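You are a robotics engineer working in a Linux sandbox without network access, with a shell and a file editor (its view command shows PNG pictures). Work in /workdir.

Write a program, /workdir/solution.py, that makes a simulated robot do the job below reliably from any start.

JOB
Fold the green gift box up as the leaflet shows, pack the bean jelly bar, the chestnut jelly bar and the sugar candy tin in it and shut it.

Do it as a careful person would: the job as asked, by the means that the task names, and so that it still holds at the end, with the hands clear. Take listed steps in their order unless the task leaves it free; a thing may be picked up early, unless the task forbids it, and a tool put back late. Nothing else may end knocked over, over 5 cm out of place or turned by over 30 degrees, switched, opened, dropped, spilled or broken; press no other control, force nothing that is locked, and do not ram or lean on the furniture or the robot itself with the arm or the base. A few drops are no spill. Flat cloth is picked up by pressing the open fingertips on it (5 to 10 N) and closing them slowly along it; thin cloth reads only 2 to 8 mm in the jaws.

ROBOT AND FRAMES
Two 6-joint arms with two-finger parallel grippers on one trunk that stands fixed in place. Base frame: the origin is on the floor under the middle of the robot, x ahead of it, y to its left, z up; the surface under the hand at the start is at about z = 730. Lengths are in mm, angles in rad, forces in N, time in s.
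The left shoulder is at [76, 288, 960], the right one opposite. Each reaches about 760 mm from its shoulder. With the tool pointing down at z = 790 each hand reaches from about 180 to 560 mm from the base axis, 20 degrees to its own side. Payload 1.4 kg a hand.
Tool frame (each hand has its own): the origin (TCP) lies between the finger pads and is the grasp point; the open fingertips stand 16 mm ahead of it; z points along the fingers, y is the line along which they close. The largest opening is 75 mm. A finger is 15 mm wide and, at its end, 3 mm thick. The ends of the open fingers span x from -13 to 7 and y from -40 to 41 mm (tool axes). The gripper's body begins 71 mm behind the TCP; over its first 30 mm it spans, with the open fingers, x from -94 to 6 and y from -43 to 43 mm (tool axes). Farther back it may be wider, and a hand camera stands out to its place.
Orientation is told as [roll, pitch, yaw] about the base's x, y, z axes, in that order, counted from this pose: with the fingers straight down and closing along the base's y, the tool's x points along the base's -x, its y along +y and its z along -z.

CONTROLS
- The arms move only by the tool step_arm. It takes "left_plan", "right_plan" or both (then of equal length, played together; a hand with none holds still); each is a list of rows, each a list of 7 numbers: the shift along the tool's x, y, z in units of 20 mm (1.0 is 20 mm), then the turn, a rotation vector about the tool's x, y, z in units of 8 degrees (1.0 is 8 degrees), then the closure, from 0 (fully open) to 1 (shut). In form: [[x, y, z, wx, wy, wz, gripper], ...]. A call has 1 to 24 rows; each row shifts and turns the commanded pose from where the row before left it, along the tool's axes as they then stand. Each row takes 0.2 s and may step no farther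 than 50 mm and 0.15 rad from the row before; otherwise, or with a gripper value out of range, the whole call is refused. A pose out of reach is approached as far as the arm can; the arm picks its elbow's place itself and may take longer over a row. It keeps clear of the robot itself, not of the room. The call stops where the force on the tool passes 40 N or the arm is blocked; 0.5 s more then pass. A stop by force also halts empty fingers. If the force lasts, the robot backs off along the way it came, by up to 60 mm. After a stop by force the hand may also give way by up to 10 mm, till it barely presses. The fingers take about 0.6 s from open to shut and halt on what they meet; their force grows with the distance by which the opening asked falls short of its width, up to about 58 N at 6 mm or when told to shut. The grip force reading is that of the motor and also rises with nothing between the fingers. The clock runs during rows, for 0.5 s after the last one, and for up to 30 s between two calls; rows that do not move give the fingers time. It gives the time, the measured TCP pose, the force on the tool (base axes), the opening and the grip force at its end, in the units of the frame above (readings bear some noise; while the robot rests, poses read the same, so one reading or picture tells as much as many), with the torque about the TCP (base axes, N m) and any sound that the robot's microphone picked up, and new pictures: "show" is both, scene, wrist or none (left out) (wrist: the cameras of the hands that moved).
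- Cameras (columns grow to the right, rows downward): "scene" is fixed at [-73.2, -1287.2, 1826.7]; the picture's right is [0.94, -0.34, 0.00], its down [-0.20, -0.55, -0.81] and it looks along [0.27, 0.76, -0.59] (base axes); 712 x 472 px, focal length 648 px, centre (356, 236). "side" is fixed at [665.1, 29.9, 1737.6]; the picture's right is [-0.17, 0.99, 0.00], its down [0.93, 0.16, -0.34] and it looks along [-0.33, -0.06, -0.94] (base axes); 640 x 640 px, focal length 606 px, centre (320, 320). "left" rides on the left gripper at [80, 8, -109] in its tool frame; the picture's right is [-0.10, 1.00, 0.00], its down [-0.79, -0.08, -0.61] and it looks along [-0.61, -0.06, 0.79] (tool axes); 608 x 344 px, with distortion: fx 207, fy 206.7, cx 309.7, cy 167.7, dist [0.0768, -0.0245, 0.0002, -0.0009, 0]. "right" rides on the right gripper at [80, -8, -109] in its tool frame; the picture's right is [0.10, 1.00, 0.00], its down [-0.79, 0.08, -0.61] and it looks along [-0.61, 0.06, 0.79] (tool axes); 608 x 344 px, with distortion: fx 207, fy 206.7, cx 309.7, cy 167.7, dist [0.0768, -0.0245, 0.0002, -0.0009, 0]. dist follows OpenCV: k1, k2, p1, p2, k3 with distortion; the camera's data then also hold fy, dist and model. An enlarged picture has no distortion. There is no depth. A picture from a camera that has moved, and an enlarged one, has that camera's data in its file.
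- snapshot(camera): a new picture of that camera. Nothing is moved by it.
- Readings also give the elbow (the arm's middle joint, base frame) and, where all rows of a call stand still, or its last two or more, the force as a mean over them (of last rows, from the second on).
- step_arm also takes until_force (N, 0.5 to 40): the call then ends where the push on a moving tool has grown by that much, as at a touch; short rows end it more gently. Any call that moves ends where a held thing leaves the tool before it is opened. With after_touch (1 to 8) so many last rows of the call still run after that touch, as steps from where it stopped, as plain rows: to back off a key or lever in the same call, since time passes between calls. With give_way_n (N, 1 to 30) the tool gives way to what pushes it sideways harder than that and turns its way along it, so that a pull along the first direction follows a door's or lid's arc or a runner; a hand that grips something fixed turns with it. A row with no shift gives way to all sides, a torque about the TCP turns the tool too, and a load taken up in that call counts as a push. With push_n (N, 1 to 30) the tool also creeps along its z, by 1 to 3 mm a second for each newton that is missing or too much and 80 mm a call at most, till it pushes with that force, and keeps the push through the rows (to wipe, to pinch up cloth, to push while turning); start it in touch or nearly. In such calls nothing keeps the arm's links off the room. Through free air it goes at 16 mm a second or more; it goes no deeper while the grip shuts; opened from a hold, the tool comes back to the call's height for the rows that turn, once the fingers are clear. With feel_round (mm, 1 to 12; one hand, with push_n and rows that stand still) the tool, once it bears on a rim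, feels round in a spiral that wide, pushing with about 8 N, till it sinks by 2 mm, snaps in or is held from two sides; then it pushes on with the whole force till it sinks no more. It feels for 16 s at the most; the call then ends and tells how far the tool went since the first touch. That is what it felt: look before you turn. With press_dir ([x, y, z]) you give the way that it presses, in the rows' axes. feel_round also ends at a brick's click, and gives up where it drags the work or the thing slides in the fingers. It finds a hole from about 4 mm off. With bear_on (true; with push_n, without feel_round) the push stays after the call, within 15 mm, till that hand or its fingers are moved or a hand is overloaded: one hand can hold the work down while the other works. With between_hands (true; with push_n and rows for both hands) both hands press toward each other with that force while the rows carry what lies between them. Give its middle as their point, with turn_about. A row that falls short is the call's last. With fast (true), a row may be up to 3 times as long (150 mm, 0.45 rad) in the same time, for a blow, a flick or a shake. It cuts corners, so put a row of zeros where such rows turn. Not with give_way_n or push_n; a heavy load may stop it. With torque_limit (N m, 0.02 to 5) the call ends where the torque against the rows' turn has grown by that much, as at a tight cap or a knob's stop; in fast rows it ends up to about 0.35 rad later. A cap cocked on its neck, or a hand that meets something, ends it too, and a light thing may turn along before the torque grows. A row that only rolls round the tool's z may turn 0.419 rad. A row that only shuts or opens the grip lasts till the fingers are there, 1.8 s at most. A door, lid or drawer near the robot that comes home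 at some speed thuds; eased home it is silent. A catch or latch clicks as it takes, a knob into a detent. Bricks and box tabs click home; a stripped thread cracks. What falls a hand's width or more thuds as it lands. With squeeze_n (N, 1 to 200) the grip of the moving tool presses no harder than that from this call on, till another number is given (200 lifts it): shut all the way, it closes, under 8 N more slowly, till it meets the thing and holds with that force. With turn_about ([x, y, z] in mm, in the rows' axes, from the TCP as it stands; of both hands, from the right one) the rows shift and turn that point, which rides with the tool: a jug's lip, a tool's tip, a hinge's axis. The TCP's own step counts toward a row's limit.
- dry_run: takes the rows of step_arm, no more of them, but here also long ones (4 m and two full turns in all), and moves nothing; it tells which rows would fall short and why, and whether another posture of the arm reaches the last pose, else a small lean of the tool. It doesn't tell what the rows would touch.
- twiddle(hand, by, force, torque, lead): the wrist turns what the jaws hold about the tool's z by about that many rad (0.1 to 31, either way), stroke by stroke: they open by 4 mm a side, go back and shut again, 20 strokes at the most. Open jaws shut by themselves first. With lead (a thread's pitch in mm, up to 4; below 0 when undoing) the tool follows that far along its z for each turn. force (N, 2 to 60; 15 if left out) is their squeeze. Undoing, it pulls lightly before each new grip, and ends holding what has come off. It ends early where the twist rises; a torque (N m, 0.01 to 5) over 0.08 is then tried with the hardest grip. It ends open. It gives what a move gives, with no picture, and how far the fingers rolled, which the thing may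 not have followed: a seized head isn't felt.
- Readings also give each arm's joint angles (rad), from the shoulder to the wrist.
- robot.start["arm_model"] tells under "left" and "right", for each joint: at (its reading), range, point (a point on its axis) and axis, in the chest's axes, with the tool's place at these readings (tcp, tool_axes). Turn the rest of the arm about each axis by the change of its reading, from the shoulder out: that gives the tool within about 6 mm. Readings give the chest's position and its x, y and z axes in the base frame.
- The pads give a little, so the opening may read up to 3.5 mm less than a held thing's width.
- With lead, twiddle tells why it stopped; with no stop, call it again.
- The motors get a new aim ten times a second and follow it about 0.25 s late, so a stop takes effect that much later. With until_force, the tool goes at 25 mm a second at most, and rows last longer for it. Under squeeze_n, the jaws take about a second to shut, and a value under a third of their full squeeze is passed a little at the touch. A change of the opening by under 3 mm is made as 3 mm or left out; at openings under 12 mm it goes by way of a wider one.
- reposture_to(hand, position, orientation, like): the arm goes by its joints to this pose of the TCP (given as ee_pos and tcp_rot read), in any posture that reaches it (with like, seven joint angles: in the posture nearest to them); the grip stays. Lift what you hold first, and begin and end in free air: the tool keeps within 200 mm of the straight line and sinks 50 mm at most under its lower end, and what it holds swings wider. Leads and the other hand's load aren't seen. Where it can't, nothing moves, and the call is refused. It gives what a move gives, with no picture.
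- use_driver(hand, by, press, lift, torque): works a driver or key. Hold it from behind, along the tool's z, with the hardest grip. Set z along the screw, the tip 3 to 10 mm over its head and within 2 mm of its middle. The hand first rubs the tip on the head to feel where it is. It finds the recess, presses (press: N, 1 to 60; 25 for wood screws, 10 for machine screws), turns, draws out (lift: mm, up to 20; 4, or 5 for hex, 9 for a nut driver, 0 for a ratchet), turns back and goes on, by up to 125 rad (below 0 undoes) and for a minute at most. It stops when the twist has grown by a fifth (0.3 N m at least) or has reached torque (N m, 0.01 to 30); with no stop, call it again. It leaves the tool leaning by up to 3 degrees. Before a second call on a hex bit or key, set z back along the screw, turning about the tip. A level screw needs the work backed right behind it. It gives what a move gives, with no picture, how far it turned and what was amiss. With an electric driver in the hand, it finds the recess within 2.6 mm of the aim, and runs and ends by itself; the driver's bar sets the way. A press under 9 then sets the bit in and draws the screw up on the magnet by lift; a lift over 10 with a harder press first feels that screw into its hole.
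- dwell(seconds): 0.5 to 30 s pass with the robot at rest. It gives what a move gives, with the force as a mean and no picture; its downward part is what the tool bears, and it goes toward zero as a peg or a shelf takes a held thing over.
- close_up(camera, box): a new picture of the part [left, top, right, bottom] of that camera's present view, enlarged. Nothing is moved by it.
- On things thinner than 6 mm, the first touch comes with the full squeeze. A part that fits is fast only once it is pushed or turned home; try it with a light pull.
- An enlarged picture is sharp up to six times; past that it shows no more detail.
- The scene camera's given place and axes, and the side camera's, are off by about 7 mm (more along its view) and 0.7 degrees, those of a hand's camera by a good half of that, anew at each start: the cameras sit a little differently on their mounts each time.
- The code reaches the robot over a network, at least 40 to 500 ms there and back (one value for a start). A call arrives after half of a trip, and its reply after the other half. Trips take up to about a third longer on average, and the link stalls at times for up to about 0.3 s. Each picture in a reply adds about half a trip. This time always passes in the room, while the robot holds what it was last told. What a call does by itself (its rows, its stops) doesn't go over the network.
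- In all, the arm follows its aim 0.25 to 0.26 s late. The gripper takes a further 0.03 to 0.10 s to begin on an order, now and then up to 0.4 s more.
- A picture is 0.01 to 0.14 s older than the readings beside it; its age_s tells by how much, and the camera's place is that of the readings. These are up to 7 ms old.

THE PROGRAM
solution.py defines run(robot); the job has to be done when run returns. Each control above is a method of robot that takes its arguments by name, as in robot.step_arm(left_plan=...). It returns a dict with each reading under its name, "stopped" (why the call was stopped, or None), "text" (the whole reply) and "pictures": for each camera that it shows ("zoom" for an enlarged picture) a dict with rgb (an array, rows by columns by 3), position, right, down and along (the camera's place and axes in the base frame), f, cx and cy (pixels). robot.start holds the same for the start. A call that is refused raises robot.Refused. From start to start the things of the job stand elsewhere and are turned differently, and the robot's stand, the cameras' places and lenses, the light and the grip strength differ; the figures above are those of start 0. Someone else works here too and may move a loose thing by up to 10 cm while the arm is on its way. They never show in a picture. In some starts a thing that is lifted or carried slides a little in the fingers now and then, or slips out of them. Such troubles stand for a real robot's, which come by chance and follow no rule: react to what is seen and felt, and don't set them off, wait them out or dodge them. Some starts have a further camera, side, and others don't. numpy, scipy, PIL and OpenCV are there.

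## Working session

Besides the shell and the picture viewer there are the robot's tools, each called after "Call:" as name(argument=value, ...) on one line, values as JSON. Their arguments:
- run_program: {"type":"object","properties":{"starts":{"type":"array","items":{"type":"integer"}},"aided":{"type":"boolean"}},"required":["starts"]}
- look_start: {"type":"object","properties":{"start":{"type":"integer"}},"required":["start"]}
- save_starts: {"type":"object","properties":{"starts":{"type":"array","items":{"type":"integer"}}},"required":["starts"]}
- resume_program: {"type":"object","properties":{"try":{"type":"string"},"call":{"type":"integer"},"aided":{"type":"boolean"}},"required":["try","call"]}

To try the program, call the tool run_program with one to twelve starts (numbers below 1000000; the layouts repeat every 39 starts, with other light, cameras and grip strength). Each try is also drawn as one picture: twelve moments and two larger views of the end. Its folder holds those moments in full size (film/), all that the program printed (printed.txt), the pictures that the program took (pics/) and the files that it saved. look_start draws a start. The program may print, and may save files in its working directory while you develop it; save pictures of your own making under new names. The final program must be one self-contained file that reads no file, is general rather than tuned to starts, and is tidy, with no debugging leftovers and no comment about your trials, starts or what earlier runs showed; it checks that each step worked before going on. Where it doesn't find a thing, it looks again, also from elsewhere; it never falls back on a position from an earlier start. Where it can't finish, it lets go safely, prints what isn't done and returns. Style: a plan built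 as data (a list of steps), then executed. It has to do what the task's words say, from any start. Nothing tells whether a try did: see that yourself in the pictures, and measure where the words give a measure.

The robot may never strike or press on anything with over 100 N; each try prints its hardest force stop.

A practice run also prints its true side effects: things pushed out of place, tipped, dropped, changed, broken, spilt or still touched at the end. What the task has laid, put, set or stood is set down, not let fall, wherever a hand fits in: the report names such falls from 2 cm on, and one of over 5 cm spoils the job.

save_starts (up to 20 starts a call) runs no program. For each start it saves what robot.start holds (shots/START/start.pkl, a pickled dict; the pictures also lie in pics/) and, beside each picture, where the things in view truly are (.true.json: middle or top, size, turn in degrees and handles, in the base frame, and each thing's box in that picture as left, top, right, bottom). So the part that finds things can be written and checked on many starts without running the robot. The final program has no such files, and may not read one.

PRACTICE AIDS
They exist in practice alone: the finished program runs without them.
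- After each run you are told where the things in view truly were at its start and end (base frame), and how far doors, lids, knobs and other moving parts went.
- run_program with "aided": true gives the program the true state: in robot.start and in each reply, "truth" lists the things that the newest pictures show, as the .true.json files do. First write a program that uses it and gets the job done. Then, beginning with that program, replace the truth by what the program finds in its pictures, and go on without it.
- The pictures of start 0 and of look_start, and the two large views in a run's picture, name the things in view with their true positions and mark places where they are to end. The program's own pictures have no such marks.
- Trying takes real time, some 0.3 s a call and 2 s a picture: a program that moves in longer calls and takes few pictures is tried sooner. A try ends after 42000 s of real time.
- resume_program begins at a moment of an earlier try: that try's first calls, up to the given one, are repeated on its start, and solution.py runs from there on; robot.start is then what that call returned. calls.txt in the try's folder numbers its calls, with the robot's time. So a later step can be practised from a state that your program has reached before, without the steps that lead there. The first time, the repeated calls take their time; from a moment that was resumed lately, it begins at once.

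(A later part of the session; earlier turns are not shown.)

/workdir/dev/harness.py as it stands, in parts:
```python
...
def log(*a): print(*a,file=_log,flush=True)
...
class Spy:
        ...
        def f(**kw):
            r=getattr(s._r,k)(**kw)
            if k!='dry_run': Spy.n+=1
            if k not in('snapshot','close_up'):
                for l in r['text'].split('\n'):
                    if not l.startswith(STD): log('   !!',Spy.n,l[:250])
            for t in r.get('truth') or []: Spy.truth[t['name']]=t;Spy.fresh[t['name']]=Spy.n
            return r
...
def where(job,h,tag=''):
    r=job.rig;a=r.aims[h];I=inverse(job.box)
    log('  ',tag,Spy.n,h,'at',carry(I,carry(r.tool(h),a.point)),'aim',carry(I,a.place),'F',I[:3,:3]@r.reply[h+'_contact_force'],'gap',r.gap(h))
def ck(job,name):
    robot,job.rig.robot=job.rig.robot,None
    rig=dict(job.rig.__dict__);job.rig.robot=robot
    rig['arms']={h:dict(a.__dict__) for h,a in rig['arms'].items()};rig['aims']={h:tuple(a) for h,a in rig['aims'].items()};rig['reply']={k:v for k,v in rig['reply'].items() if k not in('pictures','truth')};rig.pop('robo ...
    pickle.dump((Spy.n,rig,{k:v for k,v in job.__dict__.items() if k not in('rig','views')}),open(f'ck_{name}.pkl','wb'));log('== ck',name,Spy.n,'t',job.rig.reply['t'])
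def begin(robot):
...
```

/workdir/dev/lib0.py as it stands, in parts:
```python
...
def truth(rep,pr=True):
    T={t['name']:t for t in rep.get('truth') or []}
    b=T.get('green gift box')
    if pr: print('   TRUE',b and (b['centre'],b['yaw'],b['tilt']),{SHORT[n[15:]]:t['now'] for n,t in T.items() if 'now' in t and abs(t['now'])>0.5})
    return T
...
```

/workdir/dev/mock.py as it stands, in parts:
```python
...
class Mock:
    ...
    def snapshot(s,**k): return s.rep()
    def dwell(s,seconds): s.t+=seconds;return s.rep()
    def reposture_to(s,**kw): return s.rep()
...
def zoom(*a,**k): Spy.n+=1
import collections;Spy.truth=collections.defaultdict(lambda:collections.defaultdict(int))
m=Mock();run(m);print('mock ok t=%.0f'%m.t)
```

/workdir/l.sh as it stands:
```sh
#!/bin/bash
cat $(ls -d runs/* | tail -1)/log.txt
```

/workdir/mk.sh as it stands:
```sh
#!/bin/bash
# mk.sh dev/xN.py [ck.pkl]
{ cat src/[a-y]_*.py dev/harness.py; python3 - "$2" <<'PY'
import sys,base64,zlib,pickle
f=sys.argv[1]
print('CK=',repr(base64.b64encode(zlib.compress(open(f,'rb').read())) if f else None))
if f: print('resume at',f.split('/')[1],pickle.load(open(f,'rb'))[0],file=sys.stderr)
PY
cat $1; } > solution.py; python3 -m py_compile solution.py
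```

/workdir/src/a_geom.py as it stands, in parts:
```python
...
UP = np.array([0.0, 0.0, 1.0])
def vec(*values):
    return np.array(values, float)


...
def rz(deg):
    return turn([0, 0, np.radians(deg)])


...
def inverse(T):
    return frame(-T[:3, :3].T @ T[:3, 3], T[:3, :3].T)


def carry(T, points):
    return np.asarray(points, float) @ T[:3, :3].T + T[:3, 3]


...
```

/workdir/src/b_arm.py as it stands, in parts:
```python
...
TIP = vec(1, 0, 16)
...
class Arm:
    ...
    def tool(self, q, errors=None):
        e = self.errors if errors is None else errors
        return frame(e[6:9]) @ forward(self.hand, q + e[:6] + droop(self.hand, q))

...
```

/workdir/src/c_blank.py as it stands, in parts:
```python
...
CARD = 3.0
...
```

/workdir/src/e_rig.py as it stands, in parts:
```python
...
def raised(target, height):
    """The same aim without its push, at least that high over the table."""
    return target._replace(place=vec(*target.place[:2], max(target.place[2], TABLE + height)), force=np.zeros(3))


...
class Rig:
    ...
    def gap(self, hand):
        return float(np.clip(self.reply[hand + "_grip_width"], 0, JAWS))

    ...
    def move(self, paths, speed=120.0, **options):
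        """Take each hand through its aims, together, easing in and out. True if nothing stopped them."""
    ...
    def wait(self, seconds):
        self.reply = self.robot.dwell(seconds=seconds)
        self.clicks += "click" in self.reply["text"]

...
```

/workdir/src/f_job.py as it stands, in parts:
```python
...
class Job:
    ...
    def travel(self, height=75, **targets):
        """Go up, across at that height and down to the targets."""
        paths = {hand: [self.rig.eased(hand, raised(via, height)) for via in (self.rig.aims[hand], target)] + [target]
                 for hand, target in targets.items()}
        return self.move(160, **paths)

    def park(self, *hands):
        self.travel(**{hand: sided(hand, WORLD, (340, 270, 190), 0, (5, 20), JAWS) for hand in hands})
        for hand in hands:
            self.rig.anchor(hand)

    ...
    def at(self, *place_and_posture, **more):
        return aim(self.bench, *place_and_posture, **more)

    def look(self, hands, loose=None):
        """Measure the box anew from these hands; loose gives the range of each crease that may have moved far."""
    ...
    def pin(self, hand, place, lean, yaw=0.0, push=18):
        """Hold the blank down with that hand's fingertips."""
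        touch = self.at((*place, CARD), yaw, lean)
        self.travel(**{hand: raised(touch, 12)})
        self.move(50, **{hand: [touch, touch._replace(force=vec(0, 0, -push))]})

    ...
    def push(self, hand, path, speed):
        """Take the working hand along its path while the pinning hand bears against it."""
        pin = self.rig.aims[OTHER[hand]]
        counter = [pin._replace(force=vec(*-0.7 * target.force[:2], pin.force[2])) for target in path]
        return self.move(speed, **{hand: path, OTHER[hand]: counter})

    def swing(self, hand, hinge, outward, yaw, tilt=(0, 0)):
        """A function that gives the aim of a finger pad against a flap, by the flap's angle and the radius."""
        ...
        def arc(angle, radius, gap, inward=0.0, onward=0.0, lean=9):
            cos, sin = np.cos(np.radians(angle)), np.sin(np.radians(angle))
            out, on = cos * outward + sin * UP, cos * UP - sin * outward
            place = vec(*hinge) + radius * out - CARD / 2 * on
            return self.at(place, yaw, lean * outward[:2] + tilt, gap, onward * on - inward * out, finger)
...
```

View /workdir/tmp/a.png

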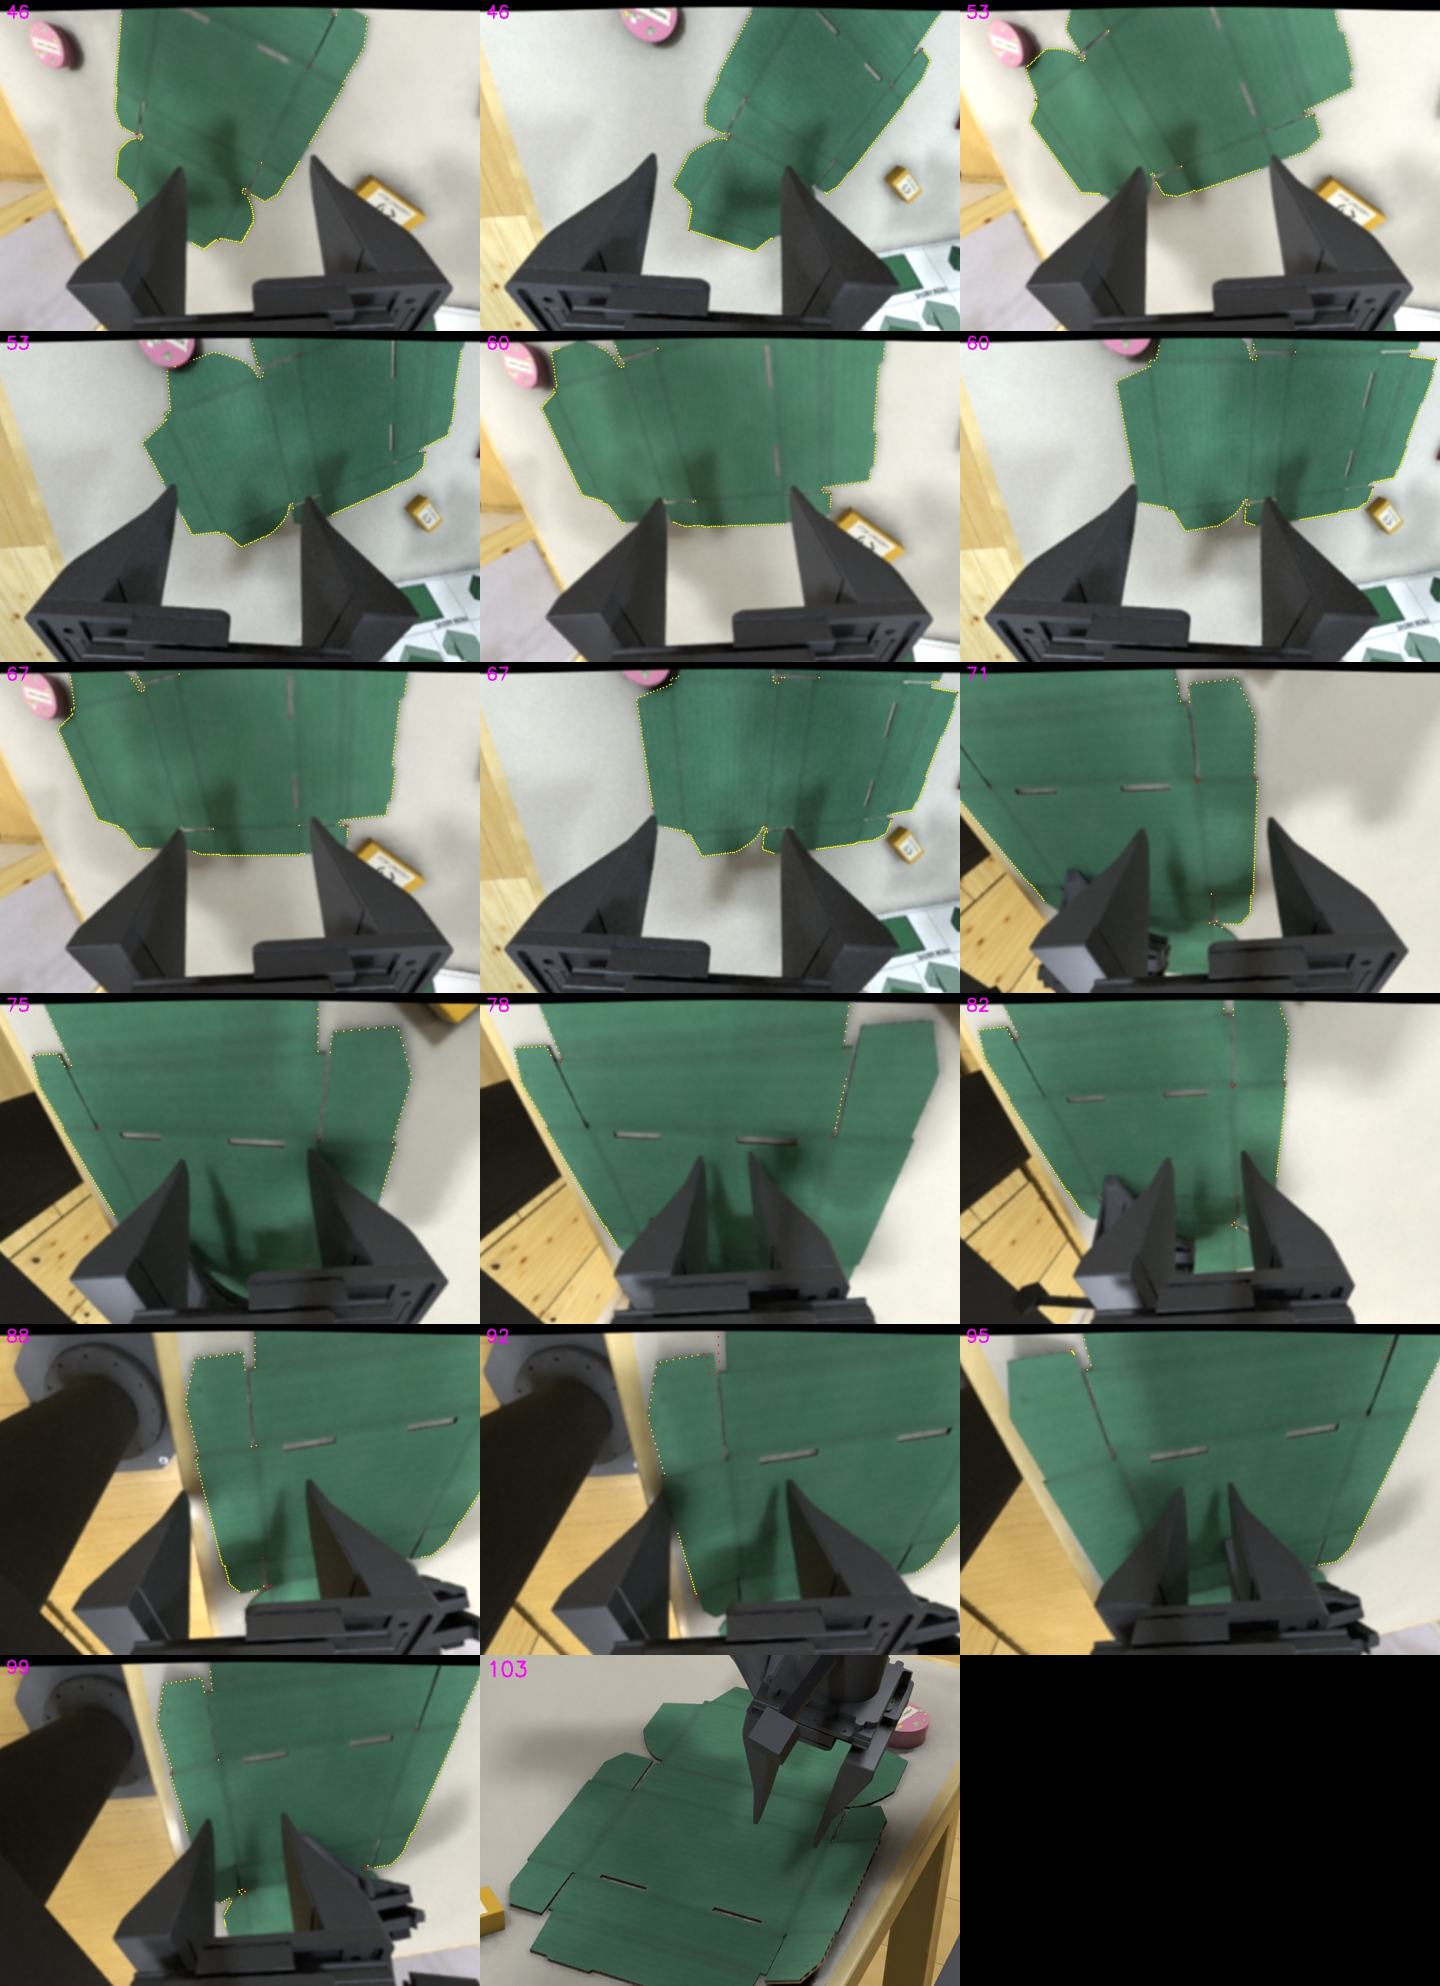

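```bash
cd /workdir && cat > dev/x5.py <<'E'
def run(robot):
    job=begin(robot);rig=job.rig;h='left';name='left side';d=1;L=41.2
    ang=lambda:Spy.truth['green gift box '+name]['now']
    job.park('right')
    for d,name in ((1,'left side'),(-1,'right side')):
      for sq,N,t0 in ((None,12,2.2),(None,18,2.2),(7,16,2.2),(7,16,3)):
        job.travel(30,left=job.at((130*d,20,30),-90,(7*d,0),72,finger=d));job.look([h])
        out=lambda x,z,lean,f:job.at((x*d,20,z),-90,(lean*d,0),72,(f[0]*d,0,f[1]),d)
        inn=lambda x,lean,gap:job.at((x*d,20,3),-90,(lean*d,0),gap,(0,0,-N),-d)
        job.move(50,left=[out(128,8,7,(0,0)),out(128,0,7,(0,-2))])
        job.move(15,left=[out(121,0,6,(-1.5,-2)),out(121,0,3.2,(-1,-2)),inn(49,t0,72)]);where(job,h,'down')
        if sq:
            a=inn(49,t0,72)._replace(gap=0);rig.aims[h]=a
            job.move(15,dict(squeeze_n=sq),left=[a,a,a]);where(job,h,'sq')
            job.move(15,dict(show='wrist'),left=[inn(49,t,72)._replace(gap=0) for t in (1.5,1,0,-1,-2,-3,-4)])
        else:
            job.move(6,left=[inn(55,t0-.3,66)]);where(job,h,'sq')
            job.move(6,dict(show='wrist'),left=[inn(63,-4,58)])
        where(job,h,'up');log('V2',d,sq,N,t0,'ANGLE',ang())
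        a=rig.aims[h]._replace(gap=75);rig.aims[h]=a
        job.move(60,dict(squeeze_n=200),left=[a,a,a._replace(force=vec(0,0,0)),raised(a,20)])
    d,name=1,'left side'
    job.travel(30,left=job.at((130*d,40,30),-90,(7*d,0),72,finger=d))
    job.pin('right',(-55,-30),(0,-46),-10)
    for lean,tilt,R,heave in ((9,3,7,1.5),(9,0,7,0),(9,8,7,0),(4,3,7,0),(14,3,7,0),(9,3,10,0),(9,-4,7,0)):
        job.look([h]);arc=job.swing(h,(81.5,40,1.5),(1,0),-90,(0,tilt));A=lambda *a:arc(*a,lean=lean)
        job.push(h,[raised(A(0,L+8,70),10),A(0,L+6,70,0,-4),A(0,L,70,R+2,-4),A(0,L,70,R,-3)],60);where(job,h,'edge')
        job.push(h,[A(1.4,L,70,R,0)],8);where(job,h,'1')
        job.push(h,[A(10,L,70,R,heave)],8);where(job,h,'7');rig.robot.snapshot(camera=h)
        log('V1',lean,tilt,R,heave,'ANGLE',ang())
        job.push(h,[raised(A(0,L+8,70),20)],80)
E
sed -i 's/    def dwell(s,seconds)/    def snapshot(s,**k): return s.rep()\n    def dwell(s,seconds)/' dev/mock.py
sed -i 's/^m=Mock();/import collections;Spy.truth=collections.defaultdict(lambda:collections.defaultdict(int))\nm=Mock();/' dev/mock.py
./mk.sh dev/x5.py runs/022_start17/ck_placed.pkl && python3 dev/mock.py
```

```text
call 173 {'hands': 13}
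call 174 {'hands': 13}
call 175 {'hands': 17}
mock ok t=378resume at 022_start17 67
```

Call:
resume_program(try="022_start17", call=67, aided=true)

```text
start 17: the program ran to its end; ended at 418 s after 110 calls; force stops 0; side effects: sweets box is still touched; picture: runs/023_start17/film.png
truly, at the start (base frame, mm): green gift box middle [393.0, 41.0, 731.0], turned -78.0 degrees; bean jelly bar middle [400.0, 340.0, 739.0], turned -83.0 degrees; green gift box inside top [394.0, 41.0, 733.0], turned -78.0 degrees; chestnut jelly bar middle [511.0, 240.0, 739.0], turned -125.0 degrees; sugar candy tin middle [324.0, -154.0, 739.0], turned -108.0 degrees; green gift box inner wall middle [268.0, 15.0, 731.0], turned to -0.0 degrees (shut 90.0, open 0.0); green gift box wall top middle [291.0, 20.0, 731.0], turned to -0.0 degrees (shut 90.0, open 0.0); green gift box front wall middle [315.0, 25.0, 731.0], turned to -0.0 degrees (shut 90.0, open 0.0); green gift box right front ear middle [333.0, -75.0, 731.0], turned to -0.0 degrees (shut 90.0, open 0.0); green gift box left side middle [372.0, 141.0, 731.0], turned to 0.0 degrees (shut 90.0, open 0.0); green gift box left back ear middle [450.0, 157.0, 731.0], turned to 0.0 degrees (shut 90.0, open 0.0); green gift box left front ear middle [293.0, 124.0, 731.0], turned to -0.0 degrees (shut 90.0, open 0.0); green gift box right side middle [413.0, -59.0, 731.0], turned to 0.0 degrees (shut 90.0, open 0.0); green gift box left lid wing middle [528.0, 162.0, 731.0], turned to 0.0 degrees (shut 90.0, open 0.0); green gift box back wall middle [471.0, 57.0, 731.0], turned to -0.0 degrees (shut 90.0, open 0.0); green gift box right back ear middle [491.0, -43.0, 731.0], turned to 0.0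 degrees (shut 90.0, open 0.0)
truly, at the end (base frame, mm): green gift box middle [385.0, 83.0, 731.0], turned -167.0 degrees; bean jelly bar middle [400.0, 340.0, 739.0], turned -83.0 degrees; green gift box inside top [385.0, 81.0, 733.0], turned -167.0 degrees; chestnut jelly bar middle [511.0, 240.0, 739.0], turned -125.0 degrees; sugar candy tin middle [311.0, -159.0, 739.0], turned -109.0 degrees; green gift box left side middle [484.0, 106.0, 732.0], turned to 0.9 degrees (shut 90.0, open 0.0); green gift box right back ear middle [304.0, -17.0, 732.0], turned to 0.1 degrees (shut 90.0, open 0.0); green gift box left front ear middle [466.0, 185.0, 732.0], turned to 0.0 degrees (shut 90.0, open 0.0); green gift box right side middle [285.0, 60.0, 732.0], turned to 0.0 degrees (shut 90.0, open 0.0); green gift box back wall middle [403.0, 5.0, 732.0], turned to 0.1 degrees (shut 90.0, open 0.0); green gift box front wall middle [367.0, 161.0, 732.0], turned to 0.0 degrees (shut 90.0, open 0.0); green gift box right lid wing middle [331.0, -91.0, 732.0], turned to 0.1 degrees (shut 90.0, open 0.0); green gift box left back ear middle [502.0, 29.0, 732.0], turned to 0.1 degrees (shut 90.0, open 0.0); green gift box lid middle [420.0, -67.0, 732.0], turned to -0.1 degrees (shut 90.0, open 0.0); green gift box wall top middle [361.0, 184.0, 732.0], turned to -0.0 degrees (shut 90.0, open 0.0); green gift box right front ear middle [267.0, 139.0, 732.0], turned to 0.0 degrees (shut 90.0, open 0.0)
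truly, parts that move: green gift box inner wall turns from 90 (shut) to 0 (open) degrees: -0 at the start, -0 to -0 on the way, 0 at the end; green gift box wall top turns from 90 (shut) to 0 (open) degrees: -0 at the start, -0 to 0.1 on the way, -0 at the end; green gift box front wall turns from 90 (shut) to 0 (open) degrees: -0 at the start, -0 to 0.1 on the way, 0 at the end; green gift box right front ear turns from 90 (shut) to 0 (open) degrees: -0 at the start, -0 to -0 on the way, 0 at the end; green gift box left side turns from 90 (shut) to 0 (open) degrees: 0 at the start, 0 to 10.7 on the way, 0.9 at the end; green gift box left back ear turns from 90 (shut) to 0 (open) degrees: 0 at the start, 0 to 0.1 on the way, 0.1 at the end; green gift box left front ear turns from 90 (shut) to 0 (open) degrees: -0 at the start, -0 to -0 on the way, 0 at the end; green gift box right side turns from 90 (shut) to 0 (open) degrees: 0 at the start, 0 to 10.9 on the way, 0 at the end
```

```bash
cd /workdir && ./l.sh | cut -c1-150
```

```text
  look 70 hit 164/10 box [374.3  76.8 729.9] [ -0.   -0.1 -86.1] ([388.0, 79.0, 732.0], -86.0, 0) 
   down 73 left at [-19.4  48.8  -1.2] aim [-20.   49.    3.1] F [ 0.6  0.9 11.5] gap 72.0
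   sq 74 left at [-19.6  53.7  -1.3] aim [-20.   55.    3.1] F [-0.6 -2.1 11.1] gap 66.0
   up 75 left at [-18.7  57.6  -0.7] aim [-20.   63.    3.1] F [-0.2  0.  10.3] gap 56.9
V2 1 None 12 2.2 ANGLE 0.5
  look 78 hit 161/11 box [369.4  76.1 729.9] [ -0.1  -0.1 -85.4] ([382.0, 76.0, 732.0], -85.0, 0) 
   down 81 left at [-20.5  49.4  -3.1] aim [-20.   49.    3.1] F [-0.1  1.  17.2] gap 72.0
   sq 82 left at [-21.5  53.1  -3.1] aim [-20.   55.    3.1] F [ 0.8  0.3 17. ] gap 67.9
   up 83 left at [-20.2  57.7  -2.4] aim [-20.   63.    3.1] F [ 0.5  1.4 15.9] gap 59.8
V2 1 None 18 2.2 ANGLE 7.5
  look 86 hit 161/12 box [366.4  75.5 729.9] [ -0.1  -0.1 -85.1] ([380.0, 76.0, 732.0], -85.0, 0) 
   down 89 left at [-19.7  49.5  -2.2] aim [-20.   49.    3.1] F [ 0.1  1.  14.5] gap 71.8
   sq 90 left at [-19.5  49.9  -2.2] aim [-20.   49.    3.1] F [-0.2  0.  14.7] gap 67.9
   up 91 left at [-19.1  48.5  -1.7] aim [-20.   49.    3.1] F [ 0.6  1.9 14.4] gap 67.3
V2 1 7 16 2.2 ANGLE 10.5
  look 94 hit 160/11 box [365.6  75.3 729.9] [ -0.1  -0.1 -85. ] ([379.0, 75.0, 732.0], -85.0, 0) 
   down 97 left at [-20.4  50.6  -2.4] aim [-20.   49.    3.1] F [ 0.3 -1.1 15.7] gap 72.0
   sq 98 left at [-20.7  50.6  -2.5] aim [-20.   49.    3.1] F [ 1.3  0.6 16. ] gap 69.7
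   up 99 left at [-19.   48.4  -1.6] aim [-20.   49.    3.1] F [ 1.6  1.8 14.3] gap 69.2
V2 1 7 16 3 ANGLE 10.7
  look 102 hit 145/11 box [365.2  73.1 730.2] [ -0.   -0.1 -85. ] ([379.0, 75.0, 732.0], -85.0, 0) LS3(-0)
   down 105 left at [-19.  -54.7   1. ] aim [-20.  -49.    2.9] F [ 0.8 -2.3 14.8] gap 71.9
   sq 106 left at [-18.1 -56.8   1.4] aim [-20.  -55.    2.9] F [-0.6  0.4 12.1] gap 66.8
   up 107 left at [-18.2 -61.7   1.5] aim [-20.  -63.    2.9] F [-0.8 -0.3 12.6] gap 57.5
V2 -1 None 12 2.2 ANGLE 0.5
  look 110 hit 141/12 box [369.8  71.9 730.1] [ -0.1  -0.1 -85.4] ([384.0, 74.0, 731.0], -85.0, 0) LS4(0) RBE3(0)
   down 113 left at [-18.3 -55.6  -0.1] aim [-20. -49.   3.] F [ 0.2 -1.5 18.8] gap 72.0
   sq 114 left at [-17.4 -57.    0.4] aim [-20. -55.   3.] F [ 1.1 -0.3 16.7] gap 67.0
   up 115 left at [-18.6 -62.    0.4] aim [-20. -63.   3.] F [-0.4 -1.4 16.6] gap 60.1
V2 -1 None 18 2.2 ANGLE 7.7
  look 118 hit 141/12 box [373.4  70.7 730. ] [ -0.1  -0.1 -85.6] ([387.0, 73.0, 732.0], -85.0, 0) LS5(0) LBE3 RBE3(0)
   down 121 left at [-18.2 -55.5   0.3] aim [-20. -49.   3.] F [ 0.6 -0.4 18.4] gap 71.9
   sq 122 left at [-18.1 -53.7   0.5] aim [-20. -49.   3.] F [ 0.6 -1.6 17.1] gap 67.0
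   up 123 left at [-18.9 -52.9   0.3] aim [-20. -49.   3.] F [-1.3 -1.7 15.1] gap 64.2
V2 -1 7 16 2.2 ANGLE 9.3
  look 126 hit 143/12 box [376.7  70.  730. ] [ -0.1  -0.1 -85.9] ([391.0, 73.0, 732.0], -86.0, 0) LS4(0) RBE3(0)
   down 129 left at [-19.2 -56.3   0.2] aim [-20. -49.   3.] F [ 0.8 -1.8 17.8] gap 71.9
   sq 130 left at [-19.  -54.9   0.5] aim [-20. -49.   3.] F [ 0.7 -1.  17.9] gap 63.4
   up 131 left at [-20.  -53.4   0.2] aim [-20. -49.   3.] F [ 0.4 -0.9 16.4] gap 63.1
V2 -1 7 16 3 ANGLE 10.9
  look 136 hit 151/15 box [382.7  73.7 729.9] [ -0.1  -0.  -86.4] ([396.0, 74.0, 731.0], -86.0, 0) LS3(0)
   edge 137 left at [-36.  118.1  -2.4] aim [-40.  122.7   0.2] F [1.7 7.3 1.6] gap 69.5
   1 138 left at [-38.1 117.3  -0.6] aim [-40.  122.7   1.3] F [-0.5  4.9 -1. ] gap 69.5
   7 139 left at [-40.6 116.    2.5] aim [-40.  122.3   7.4] F [-2.5  2.3 -0.9] gap 69.5
V1 9 3 7 1.5 ANGLE 5.8
  look 142 hit 164/16 box [381.8  75.1 729.9] [ -0.   -0.  -84.8] ([394.0, 75.0, 731.0], -85.0, 0) LFE-3(0)
   edge 143 left at [-38.3 117.7  -2.5] aim [-40.  122.7   0.2] F [0.6 7.2 1.1] gap 69.5
   1 144 left at [-40.3 117.1  -1.3] aim [-40.  122.7   1.2] F [-0.4  7.   0.1] gap 69.5
   7 145 left at [-41.2 116.5   0.4] aim [-40.  122.3   7.4] F [-0.   6.4 -1.5] gap 69.5
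V1 9 0 7 0 ANGLE 3.0
  look 148 hit 161/12 box [380.7  76.1 729.9] [ -0.   -0.  -83.8] ([393.0, 77.0, 731.0], -84.0, 0) LFE-3(0)
   edge 149 left at [-39.2 116.3  -2.1] aim [-40.  122.7   0.1] F [-2.4  0.4  2.9] gap 69.5
   1 150 left at [-40.6 115.8   0. ] aim [-40.  122.7   1.1] F [-1.1  3.9 -0.9] gap 69.5
   7 151 left at [-41.8 115.2   1. ] aim [-40.  122.3   7.3] F [ 0.1  7.3 -1.5] gap 69.5
V1 9 8 7 0 ANGLE 2.6
  look 154 hit 166/14 box [378.9  77.4 729.9] [ -0.   -0.  -82.7] ([392.0, 78.0, 731.0], -82.0, 0) FW-3(0) LFE-4(0)
   edge 155 left at [-39.4 115.8  -2.8] aim [-40.  122.7   0.1] F [0.1 6.1 1.9] gap 69.5
   1 156 left at [-40.8 115.8  -1.4] aim [-40.  122.7   1.1] F [-0.4  5.3 -1.2] gap 69.5
   7 157 left at [-41.4 115.1  -0.2] aim [-40.  122.3   7.2] F [ 0.7  6.6 -0.7] gap 69.5
V1 4 3 7 0 ANGLE 2.4
  look 160 hit 138/9 box [377.3  79.6 729.9] [ -0.   -0.  -81.8] ([391.0, 79.0, 731.0], -81.0, 0) FW-3(0) LFE-4(0)
   edge 161 left at [-39.  119.1  -2.3] aim [-40.  122.7   0.1] F [0.8 6.3 1.9] gap 69.5
   1 162 left at [-40.5 118.6  -0.2] aim [-40.  122.7   1.1] F [ 2.3 10.  -1.6] gap 69.5
   7 163 left at [-41.8 117.4  -0.1] aim [-40.  122.3   7.3] F [-0.9  6.  -1.5] gap 69.5
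V1 14 3 7 0 ANGLE 1.7
  look 166 hit 167/13 box [378.3  79.1 730. ] [ -0.   -0.  -80.5] ([389.0, 80.0, 731.0], -80.0, 0) FW-3(0) LFE-3(0)
   edge 167 left at [-39.1 113.4  -3.1] aim [-40.  122.7   0.1] F [-2.   6.8  0.7] gap 69.7
   1 168 left at [-42.4 112.2  -1.6] aim [-40.  122.7   1.1] F [ 2.4 12.3 -0.9] gap 69.7
   7 169 left at [-45.  110.3  -1.3] aim [-40.  122.3   7.2] F [-0.2  9.6 -0.9] gap 69.7
V1 9 3 10 0 ANGLE 1.2
  look 172 hit 163/13 box [373.  82. 730.] [ -0.   -0.  -78.1] ([386.0, 82.0, 731.0], -78.0, 0) LFE-3(0)
   edge 173 left at [-37.6 117.8  -2.8] aim [-40.  122.7   0.1] F [0.5 5.9 3.6] gap 69.5
   1 174 left at [-39.1 117.2  -0.9] aim [-40.  122.7   1.1] F [-0.7  4.9 -0.3] gap 69.5
   7 175 left at [-39.6 116.6  -0.2] aim [-40.  122.3   7.2] F [-0.5  4.8 -1. ] gap 69.5
V1 9 -4 7 0 ANGLE 1.8
```

```bash
cd /workdir
cat > dev/x6.py <<'E'
def pinch_fold(job,hand,name,hinge,outward,yaw,L,over,r,N=(16,18,24),S=(7,8,14)):
    rig=job.rig;out=vec(*outward,0);f=np.sign(rz(yaw)[:,1]@out);hinge=vec(*hinge,0)
    def tell(t):
        rig.robot.snapshot(camera=hand);a=rig.aims[hand];I=inverse(job.bench);T=I@rig.tool(hand)
        tip=carry(T,TIP+(0,-f*rig.gap(hand)/2,0))-hinge
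        log('  ',t,'ANGLE',Spy.truth['green gift box '+name]['now'],'gap %.1f cmd %.1f geo %.1f'%(rig.gap(hand),a.gap,2*abs(a.point[1])),'D %.1f'%(-tip@out),'tilt %.1f/%.1f'%(np.degrees(np.arcsin(T[:3,2]@out)),np.degrees(np.arcsin((I[:3,:3]@a.axes)[:,2]@out))),rig.reply.get(hand+'_grip_force'),rig.reply[hand+'_contact_force'])
    outer=lambda x,z,lean,inw,down:job.at(hinge+x*out+z*UP,yaw,lean*out[:2],74,-inw*out-down*UP,f)
    D=70.5-L
    def inner(tilt,gap,cmd,push): return job.at(hinge-D*out+CARD*UP,yaw,-tilt*out[:2],gap,-push*UP,-f)._replace(gap=float(np.clip(cmd,0,75)))
    def geo(th,depth):
        c,s=np.cos(np.radians(th)),np.sin(np.radians(th))
        P=lambda q:complex(D+q*c+1.5*s,q*s-1.5-1.5*c)
        E=P(L);tilt=np.degrees(np.angle(E)-np.arcsin(min(1,depth/abs(E))))
        if th-90>tilt: return np.degrees(np.angle(P(L-depth))),abs(P(L-depth))
        return tilt,np.sqrt(abs(E)**2-depth**2)
    job.travel(60,**{hand:outer(L+6,8,6,0,0)})
    job.move(30,**{hand:[outer(L+6,0,6,0,2),outer(L+3,0,3.2,.5,2),inner(-2.6,74,74,N[0])]});tell('down')
    for k,(t0,t1,depth) in enumerate(((0,40,0),(15,85,10),(42,over,L-r))):
        tilt,g=geo(t0,depth)
        if k:
            job.move(40,**{hand:[inner(tilt+8,min(75,g+6),g+6,N[k]),inner(tilt,min(75,g+6),g+6,N[k])]});tell('back')
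        a=inner(tilt,g,g-8,N[k])
        job.move(40,dict(squeeze_n=S[k]),**{hand:[a,a,a]});tell('bite')
        for part in np.array_split(np.linspace(t0,t1,13)[1:],2 if k<2 else 3):
            path=[]
            for th in part:
                tilt,g=geo(th,depth);path.append(inner(tilt,g,g-(8 if th<88 else 2),N[k]))
            job.move(40,**{hand:path});tell('to %.0f'%th)
    rig.wait(6);tell('held');zoom(job)
    job.move(40,**{hand:[inner(*geo(120,L-r),geo(120,L-r)[1],12),inner(15,50,50,10),inner(0,50,50,0),raised(inner(0,50,50,0),60)]})
    job.look([hand],{name:(0,120)})
def run(robot):
    job=begin(robot);rig=job.rig
    job.park('right')
    pinch_fold(job,'left','right side',(-81.5,10),(-1,0),-90,41.2,135,20)
    pinch_fold(job,'left','left side',(81.5,10),(1,0),-90,41.2,135,20)
    job.park('left');ck(job,'sides')
    pinch_fold(job,'right','right lid wing',(-77,-170),(-1,0),90,33,168,21)
    pinch_fold(job,'right','left lid wing',(77,-170),(1,0),90,33,168,21)
    pinch_fold(job,'right','lid flap',(0,-208.7),(0,-1),0,32.6,168,21)
E
./mk.sh dev/x6.py runs/022_start17/ck_placed.pkl && python3 dev/mock.py
```

```text
mock ok t=378resume at 022_start17 67
```

Call:
resume_program(try="022_start17", call=67, aided=true)

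```text
start 17: the program ran to its end; ended at 421 s after 163 calls; force stops 0; side effects: none; picture: runs/024_start17/film.png
truly, at the start (base frame, mm): green gift box middle [393.0, 41.0, 731.0], turned -78.0 degrees; bean jelly bar middle [400.0, 340.0, 739.0], turned -83.0 degrees; green gift box inside top [394.0, 41.0, 733.0], turned -78.0 degrees; chestnut jelly bar middle [511.0, 240.0, 739.0], turned -125.0 degrees; sugar candy tin middle [324.0, -154.0, 739.0], turned -108.0 degrees; green gift box inner wall middle [268.0, 15.0, 731.0], turned to -0.0 degrees (shut 90.0, open 0.0); green gift box wall top middle [291.0, 20.0, 731.0], turned to -0.0 degrees (shut 90.0, open 0.0); green gift box front wall middle [315.0, 25.0, 731.0], turned to -0.0 degrees (shut 90.0, open 0.0); green gift box right front ear middle [333.0, -75.0, 731.0], turned to -0.0 degrees (shut 90.0, open 0.0); green gift box left side middle [372.0, 141.0, 731.0], turned to 0.0 degrees (shut 90.0, open 0.0); green gift box left back ear middle [450.0, 157.0, 731.0], turned to 0.0 degrees (shut 90.0, open 0.0); green gift box left front ear middle [293.0, 124.0, 731.0], turned to -0.0 degrees (shut 90.0, open 0.0); green gift box right side middle [413.0, -59.0, 731.0], turned to 0.0 degrees (shut 90.0, open 0.0); green gift box left lid wing middle [528.0, 162.0, 731.0], turned to 0.0 degrees (shut 90.0, open 0.0); green gift box back wall middle [471.0, 57.0, 731.0], turned to -0.0 degrees (shut 90.0, open 0.0); green gift box right back ear middle [491.0, -43.0, 731.0], turned to 0.0 degrees (shut 90.0, open 0.0)
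truly, at the end (base frame, mm): green gift box middle [384.0, 94.0, 732.0], turned -176.0 degrees; bean jelly bar middle [400.0, 340.0, 739.0], turned -83.0 degrees; green gift box inside top [384.0, 92.0, 733.0], turned -176.0 degrees; chestnut jelly bar middle [511.0, 240.0, 739.0], turned -125.0 degrees; sugar candy tin middle [310.0, -158.0, 739.0], turned -107.0 degrees; green gift box lid flap middle [399.0, -129.0, 738.0], turned to 20.9 degrees (shut 90.0, open 0.0); green gift box lid middle [395.0, -60.0, 732.0], turned to 0.2 degrees (shut 90.0, open 0.0); green gift box left lid wing middle [486.0, -56.0, 735.0], turned to 11.7 degrees (shut 90.0, open 0.0); green gift box right lid wing middle [303.0, -69.0, 733.0], turned to 6.1 degrees (shut 90.0, open 0.0); green gift box back wall middle [390.0, 14.0, 732.0], turned to 0.0 degrees (shut 90.0, open 0.0); green gift box left back ear middle [491.0, 22.0, 732.0], turned to 0.1 degrees (shut 90.0, open 0.0); green gift box right back ear middle [288.0, 8.0, 732.0], turned to 0.0 degrees (shut 90.0, open 0.0); green gift box inner wall middle [375.0, 221.0, 732.0], turned to 0.0 degrees (shut 90.0, open 0.0); green gift box wall top middle [377.0, 197.0, 732.0], turned to -0.0 degrees (shut 90.0, open 0.0); green gift box front wall middle [379.0, 173.0, 732.0], turned to -0.0 degrees (shut 90.0, open 0.0); green gift box right front ear middle [277.0, 168.0, 732.0], turned to 0.0 degrees (shut 90.0, open 0.0)
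truly, parts that move: green gift box inner wall turns from 90 (shut) to 0 (open) degrees: -0 at the start, -0 to -0 on the way, 0 at the end; green gift box wall top turns from 90 (shut) to 0 (open) degrees: -0 at the start, -0 to -0 on the way, -0 at the end; green gift box front wall turns from 90 (shut) to 0 (open) degrees: -0 at the start, -0 to -0 on the way, -0 at the end; green gift box right front ear turns from 90 (shut) to 0 (open) degrees: -0 at the start, -0 to -0 on the way, 0 at the end; green gift box left side turns from 90 (shut) to 0 (open) degrees: 0 at the start, 0 to 1.1 on the way, 0.1 at the end; green gift box left back ear turns from 90 (shut) to 0 (open) degrees: 0 at the start, 0 to 0.1 on the way, 0.1 at the end; green gift box left front ear turns from 90 (shut) to 0 (open) degrees: -0 at the start, -0 to -0 on the way, 0 at the end; green gift box right side turns from 90 (shut) to 0 (open) degrees: 0 at the start, 0 to 0.6 on the way, 0.1 at the end
```

```bash
cd /workdir && ./l.sh | cut -c1-170
```

```text
   down ANGLE 0.0 gap 75.0 cmd 74.0 geo 74.0 D 23.5 tilt -1.4/-2.6 0.0 [-0.9, -0.9, 16.7]
   bite ANGLE 0.6 gap 64.6 cmd 62.6 geo 70.6 D 21.1 tilt -1.5/-2.4 8.8 [-2.1, 0.4, 16.0]
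   to 20 ANGLE 0.0 gap 62.9 cmd 61.4 geo 69.4 D 22.8 tilt 9.6/9.3 0.1 [-1.2, 0.4, 14.7]
   to 40 ANGLE 0.0 gap 59.4 cmd 58.3 geo 66.3 D 24.1 tilt 20.8/21.1 0.1 [-1.9, 1.7, 15.0]
   back ANGLE 0.0 gap 74.9 cmd 75.0 geo 75.0 D 19.9 tilt 0.4/-1.9 0.0 [0.7, -0.7, 18.9]
   bite ANGLE 0.0 gap 64.4 cmd 61.2 geo 69.2 D 19.6 tilt -0.3/-1.9 9.1 [-2.4, 0.9, 17.3]
   to 50 ANGLE 0.0 gap 55.1 cmd 55.1 geo 63.1 D 22.2 tilt 18.3/18.1 0.1 [-1.0, 0.8, 16.8]
   to 85 ANGLE 0.0 gap 42.8 cmd 43.3 geo 51.3 D 24.5 tilt 37.5/37.9 0.1 [-1.6, 1.0, 15.6]
   back ANGLE 0.0 gap 68.1 cmd 68.3 geo 68.3 D 17.4 tilt 5.9/3.5 0.1 [0.9, -1.1, 23.0]
   bite ANGLE 0.0 gap 55.6 cmd 54.3 geo 62.3 D 17.9 tilt 5.3/3.5 0.0 [-0.9, -0.2, 22.8]
   to 73 ANGLE 0.0 gap 45.1 cmd 44.8 geo 52.8 D 20.6 tilt 19.9/19.3 0.0 [-1.4, 0.5, 22.6]
   to 104 ANGLE 0.0 gap 35.2 cmd 36.6 geo 38.6 D 23.1 tilt 33.5/33.1 0.1 [-2.5, 0.5, 22.8]
   to 135 ANGLE 0.0 gap 18.2 cmd 19.2 geo 21.2 D 24.2 tilt 40.3/40.2 0.2 [-3.2, 0.8, 22.3]
   held ANGLE 0.0 gap 18.2 cmd 19.2 geo 21.2 D 24.3 tilt 40.3/40.2 0.2 [-2.6, 0.7, 22.7]
  zoom 99 ([383.0, 77.0, 731.0], -85.0, 0) 
  look 101 hit 157/16 box [371.6  75.9 730. ] [ -0.   -0.1 -86.1] ([385.0, 78.0, 732.0], -86.0, 0) RS9(0)
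   down ANGLE 0.0 gap 73.6 cmd 74.0 geo 74.0 D 30.5 tilt -2.2/-2.6 0.3 [-0.9, 0.7, 15.5]
   bite ANGLE 0.2 gap 70.6 cmd 62.6 geo 70.6 D 30.3 tilt -2.3/-2.4 6.5 [1.8, -1.6, 14.0]
   to 20 ANGLE 0.0 gap 61.1 cmd 61.4 geo 69.4 D 30.8 tilt 8.5/9.3 0.0 [0.7, -1.1, 14.4]
   to 40 ANGLE 0.0 gap 57.6 cmd 58.3 geo 66.3 D 32.3 tilt 19.7/21.1 0.0 [0.4, -1.4, 15.3]
   back ANGLE 0.0 gap 75.0 cmd 75.0 geo 75.0 D 28.7 tilt -1.3/-1.9 0.1 [-4.5, 2.2, 17.5]
   bite ANGLE 1.1 gap 68.2 cmd 61.2 geo 69.2 D 28.5 tilt -1.2/-1.9 10.8 [1.0, -0.6, 16.1]
   to 50 ANGLE 0.0 gap 56.4 cmd 55.1 geo 63.1 D 31.9 tilt 17.2/18.1 0.1 [1.5, -1.0, 16.6]
   to 85 ANGLE 0.0 gap 43.9 cmd 43.3 geo 51.3 D 34.5 tilt 36.0/37.9 0.1 [0.0, -0.4, 16.0]
   back ANGLE 0.0 gap 67.9 cmd 68.3 geo 68.3 D 28.1 tilt 4.1/3.5 0.1 [-0.6, -0.6, 22.7]
   bite ANGLE 0.0 gap 55.2 cmd 54.3 geo 62.3 D 28.3 tilt 3.2/3.5 0.1 [-0.3, -0.4, 22.4]
   to 73 ANGLE 0.0 gap 45.0 cmd 44.8 geo 52.8 D 32.3 tilt 17.8/19.3 0.1 [1.8, -0.3, 21.3]
   to 104 ANGLE 0.0 gap 35.4 cmd 36.6 geo 38.6 D 36.4 tilt 30.7/33.1 0.1 [1.1, -0.9, 21.5]
   to 135 ANGLE 0.0 gap 18.9 cmd 19.2 geo 21.2 D 36.2 tilt 37.6/40.2 0.1 [-0.1, -1.7, 24.0]
   held ANGLE 0.0 gap 18.9 cmd 19.2 geo 21.2 D 36.8 tilt 37.6/40.2 0.1 [1.3, 0.3, 23.2]
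  zoom 131 ([388.0, 77.0, 731.0], -86.0, 0) 
  look 133 hit 132/9 box [373.6  75.6 729.8] [ -0.   -0.1 -85.9] ([387.0, 77.0, 732.0], -86.0, 0) 
== ck sides 134 t 254.8
   down ANGLE 0.1 gap 74.8 cmd 74.0 geo 74.0 D 31.7 tilt -1.1/-2.6 0.0 [0.1, 0.3, 20.2]
   bite ANGLE 0.1 gap 67.3 cmd 62.6 geo 70.6 D 31.2 tilt -1.2/-2.4 7.6 [-2.8, 0.2, 18.7]
   to 20 ANGLE 0.1 gap 61.8 cmd 61.5 geo 69.5 D 32.1 tilt 7.2/6.9 0.1 [-1.3, -0.1, 17.8]
   to 40 ANGLE 0.1 gap 58.2 cmd 58.4 geo 66.4 D 32.3 tilt 16.7/16.2 0.0 [-0.8, -1.0, 17.6]
   back ANGLE 0.1 gap 74.8 cmd 75.0 geo 75.0 D 29.4 tilt -1.3/-3.6 0.1 [4.0, 0.5, 20.6]
   bite ANGLE 0.1 gap 68.8 cmd 61.3 geo 69.3 D 28.3 tilt -1.5/-3.6 5.2 [0.1, 0.5, 20.6]
   to 50 ANGLE 7.5 gap 55.9 cmd 55.3 geo 63.3 D 27.3 tilt 13.6/11.9 0.1 [-1.1, 0.3, 19.4]
   to 85 ANGLE 7.5 gap 45.1 cmd 43.3 geo 51.3 D 27.8 tilt 27.2/25.7 0.1 [-0.4, -0.7, 19.3]
   back ANGLE 7.5 gap 70.6 cmd 70.9 geo 70.9 D 24.2 tilt 9.7/6.7 0.1 [-0.6, -0.3, 26.6]
   bite ANGLE 7.5 gap 56.9 cmd 56.9 geo 64.9 D 25.1 tilt 8.8/6.7 0.1 [-0.8, 0.2, 26.5]
   to 84 ANGLE 7.5 gap 41.9 cmd 43.3 geo 51.3 D 26.7 tilt 24.8/23.1 0.1 [0.2, 0.2, 25.3]
   to 126 ANGLE 7.5 gap 27.3 cmd 29.0 geo 31.0 D 28.0 tilt 34.0/31.8 0.1 [-1.0, -0.6, 24.6]
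   to 168 ANGLE 7.5 gap 14.0 cmd 15.8 geo 17.8 D 25.4 tilt 17.0/14.1 0.0 [0.9, 1.0, 24.4]
   held ANGLE 7.5 gap 14.0 cmd 15.8 geo 17.8 D 25.4 tilt 17.0/14.1 0.0 [0.7, 0.5, 23.8]
  zoom 164 ([382.0, 77.0, 732.0], -86.0, 0) RW8
  look 166 hit 151/5 box [370.1  76.3 730.1] [ -0.   0. -85.] ([384.0, 77.0, 732.0], -85.0, 0) RW2(6)
   down ANGLE 0.1 gap 74.2 cmd 74.0 geo 74.0 D 37.2 tilt -2.3/-2.6 0.0 [3.3, 2.4, 15.9]
   bite ANGLE 1.2 gap 67.9 cmd 62.6 geo 70.6 D 35.0 tilt -2.0/-2.4 10.2 [-0.9, -1.0, 15.4]
   to 20 ANGLE 2.5 gap 62.7 cmd 61.5 geo 69.5 D 36.3 tilt 6.5/6.9 0.1 [0.2, -0.1, 15.9]
   to 40 ANGLE 2.5 gap 59.3 cmd 58.4 geo 66.4 D 36.9 tilt 15.5/16.2 0.2 [0.4, 0.0, 16.4]
   back ANGLE 2.5 gap 74.5 cmd 75.0 geo 75.0 D 33.8 tilt -2.7/-3.6 0.2 [-6.3, -2.9, 17.8]
   bite ANGLE 2.3 gap 67.3 cmd 61.3 geo 69.3 D 31.3 tilt -2.5/-3.6 9.2 [-0.7, -0.1, 17.3]
   to 50 ANGLE 32.1 gap 60.1 cmd 55.3 geo 63.3 D 30.7 tilt 12.8/11.9 6.4 [1.4, -0.4, 18.2]
   to 85 ANGLE 15.2 gap 43.8 cmd 43.3 geo 51.3 D 29.5 tilt 26.4/25.7 0.0 [3.1, -0.1, 15.0]
   back ANGLE 15.2 gap 70.9 cmd 70.9 geo 70.9 D 26.7 tilt 8.9/6.7 0.1 [-0.4, -0.4, 23.2]
   bite ANGLE 15.2 gap 57.5 cmd 56.9 geo 64.9 D 26.8 tilt 8.0/6.7 0.0 [1.5, 0.9, 23.6]
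   to 84 ANGLE 15.2 gap 43.3 cmd 43.3 geo 51.3 D 31.9 tilt 23.0/23.1 0.0 [1.7, 0.6, 22.3]
   to 126 ANGLE 15.2 gap 28.3 cmd 29.0 geo 31.0 D 32.5 tilt 32.2/31.8 0.0 [4.0, -1.9, 20.4]
   to 168 ANGLE 15.2 gap 14.0 cmd 15.8 geo 17.8 D 29.7 tilt 15.4/14.1 0.0 [0.7, 0.1, 22.0]
   held ANGLE 15.2 gap 14.0 cmd 15.8 geo 17.8 D 29.9 tilt 15.3/14.1 0.1 [-0.1, 0.5, 22.6]
  zoom 196 ([388.0, 78.0, 732.0], -85.0, 0) RW6 LW15
  look 198 hit 162/20 box [371.1  77.9 730. ] [ -0.    0.1 -85.9] ([385.0, 80.0, 732.0], -86.0, 0) LW21(12) RW5(6)
   down ANGLE 0.1 gap 74.5 cmd 74.0 geo 74.0 D 34.9 tilt -1.9/-2.6 0.3 [0.7, 0.0, 16.8]
   bite ANGLE 1.1 gap 62.1 cmd 62.6 geo 70.6 D 30.4 tilt -1.8/-2.4 11.7 [-1.3, -0.6, 17.8]
   to 20 ANGLE 17.8 gap 61.4 cmd 61.5 geo 69.5 D 31.8 tilt 6.8/6.8 6.5 [1.3, 0.6, 17.3]
   to 40 ANGLE 3.1 gap 59.9 cmd 58.4 geo 66.4 D 32.3 tilt 16.5/16.0 0.1 [-1.0, -1.2, 15.7]
   back ANGLE 3.1 gap 74.9 cmd 75.0 geo 75.0 D 30.8 tilt -1.5/-3.7 0.1 [2.1, -0.3, 17.5]
   bite ANGLE 3.1 gap 62.7 cmd 61.3 geo 69.3 D 29.1 tilt -2.2/-3.7 0.4 [-0.1, -0.2, 17.7]
   to 50 ANGLE 29.6 gap 56.2 cmd 55.3 geo 63.3 D 27.7 tilt 12.8/11.6 6.6 [-0.9, -1.3, 18.9]
   to 85 ANGLE 49.4 gap 45.2 cmd 43.3 geo 51.3 D 23.2 tilt 27.4/25.1 5.9 [-2.5, -3.6, 17.8]
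   back ANGLE 22.3 gap 70.9 cmd 71.0 geo 71.0 D 20.9 tilt 10.8/6.8 0.1 [1.5, -0.6, 25.1]
   bite ANGLE 22.3 gap 57.9 cmd 57.0 geo 65.0 D 20.9 tilt 10.0/6.8 0.1 [0.2, -1.9, 24.0]
   to 84 ANGLE 22.3 gap 42.6 cmd 43.4 geo 51.4 D 22.9 tilt 25.5/23.0 0.1 [-0.3, -2.1, 23.8]
   to 126 ANGLE 22.3 gap 27.8 cmd 29.4 geo 31.4 D 23.8 tilt 34.0/31.4 0.1 [0.4, -3.0, 23.5]
   to 168 ANGLE 22.3 gap 15.9 cmd 16.2 geo 18.2 D 21.8 tilt 17.3/13.8 0.0 [1.1, -0.3, 24.3]
   held ANGLE 22.3 gap 15.9 cmd 16.2 geo 18.2 D 21.8 tilt 17.3/13.8 0.0 [0.8, 0.0, 23.9]
  zoom 228 ([386.0, 79.0, 732.0], -86.0, 0) FLAP22 RW6 LW12
  look 230 hit 149/21 box [368.3  95.  730. ] [  0.    0.  -86.1] ([384.0, 94.0, 732.0], -86.0, 0) FLAP14(21) LW21(12) RW5(6)
```

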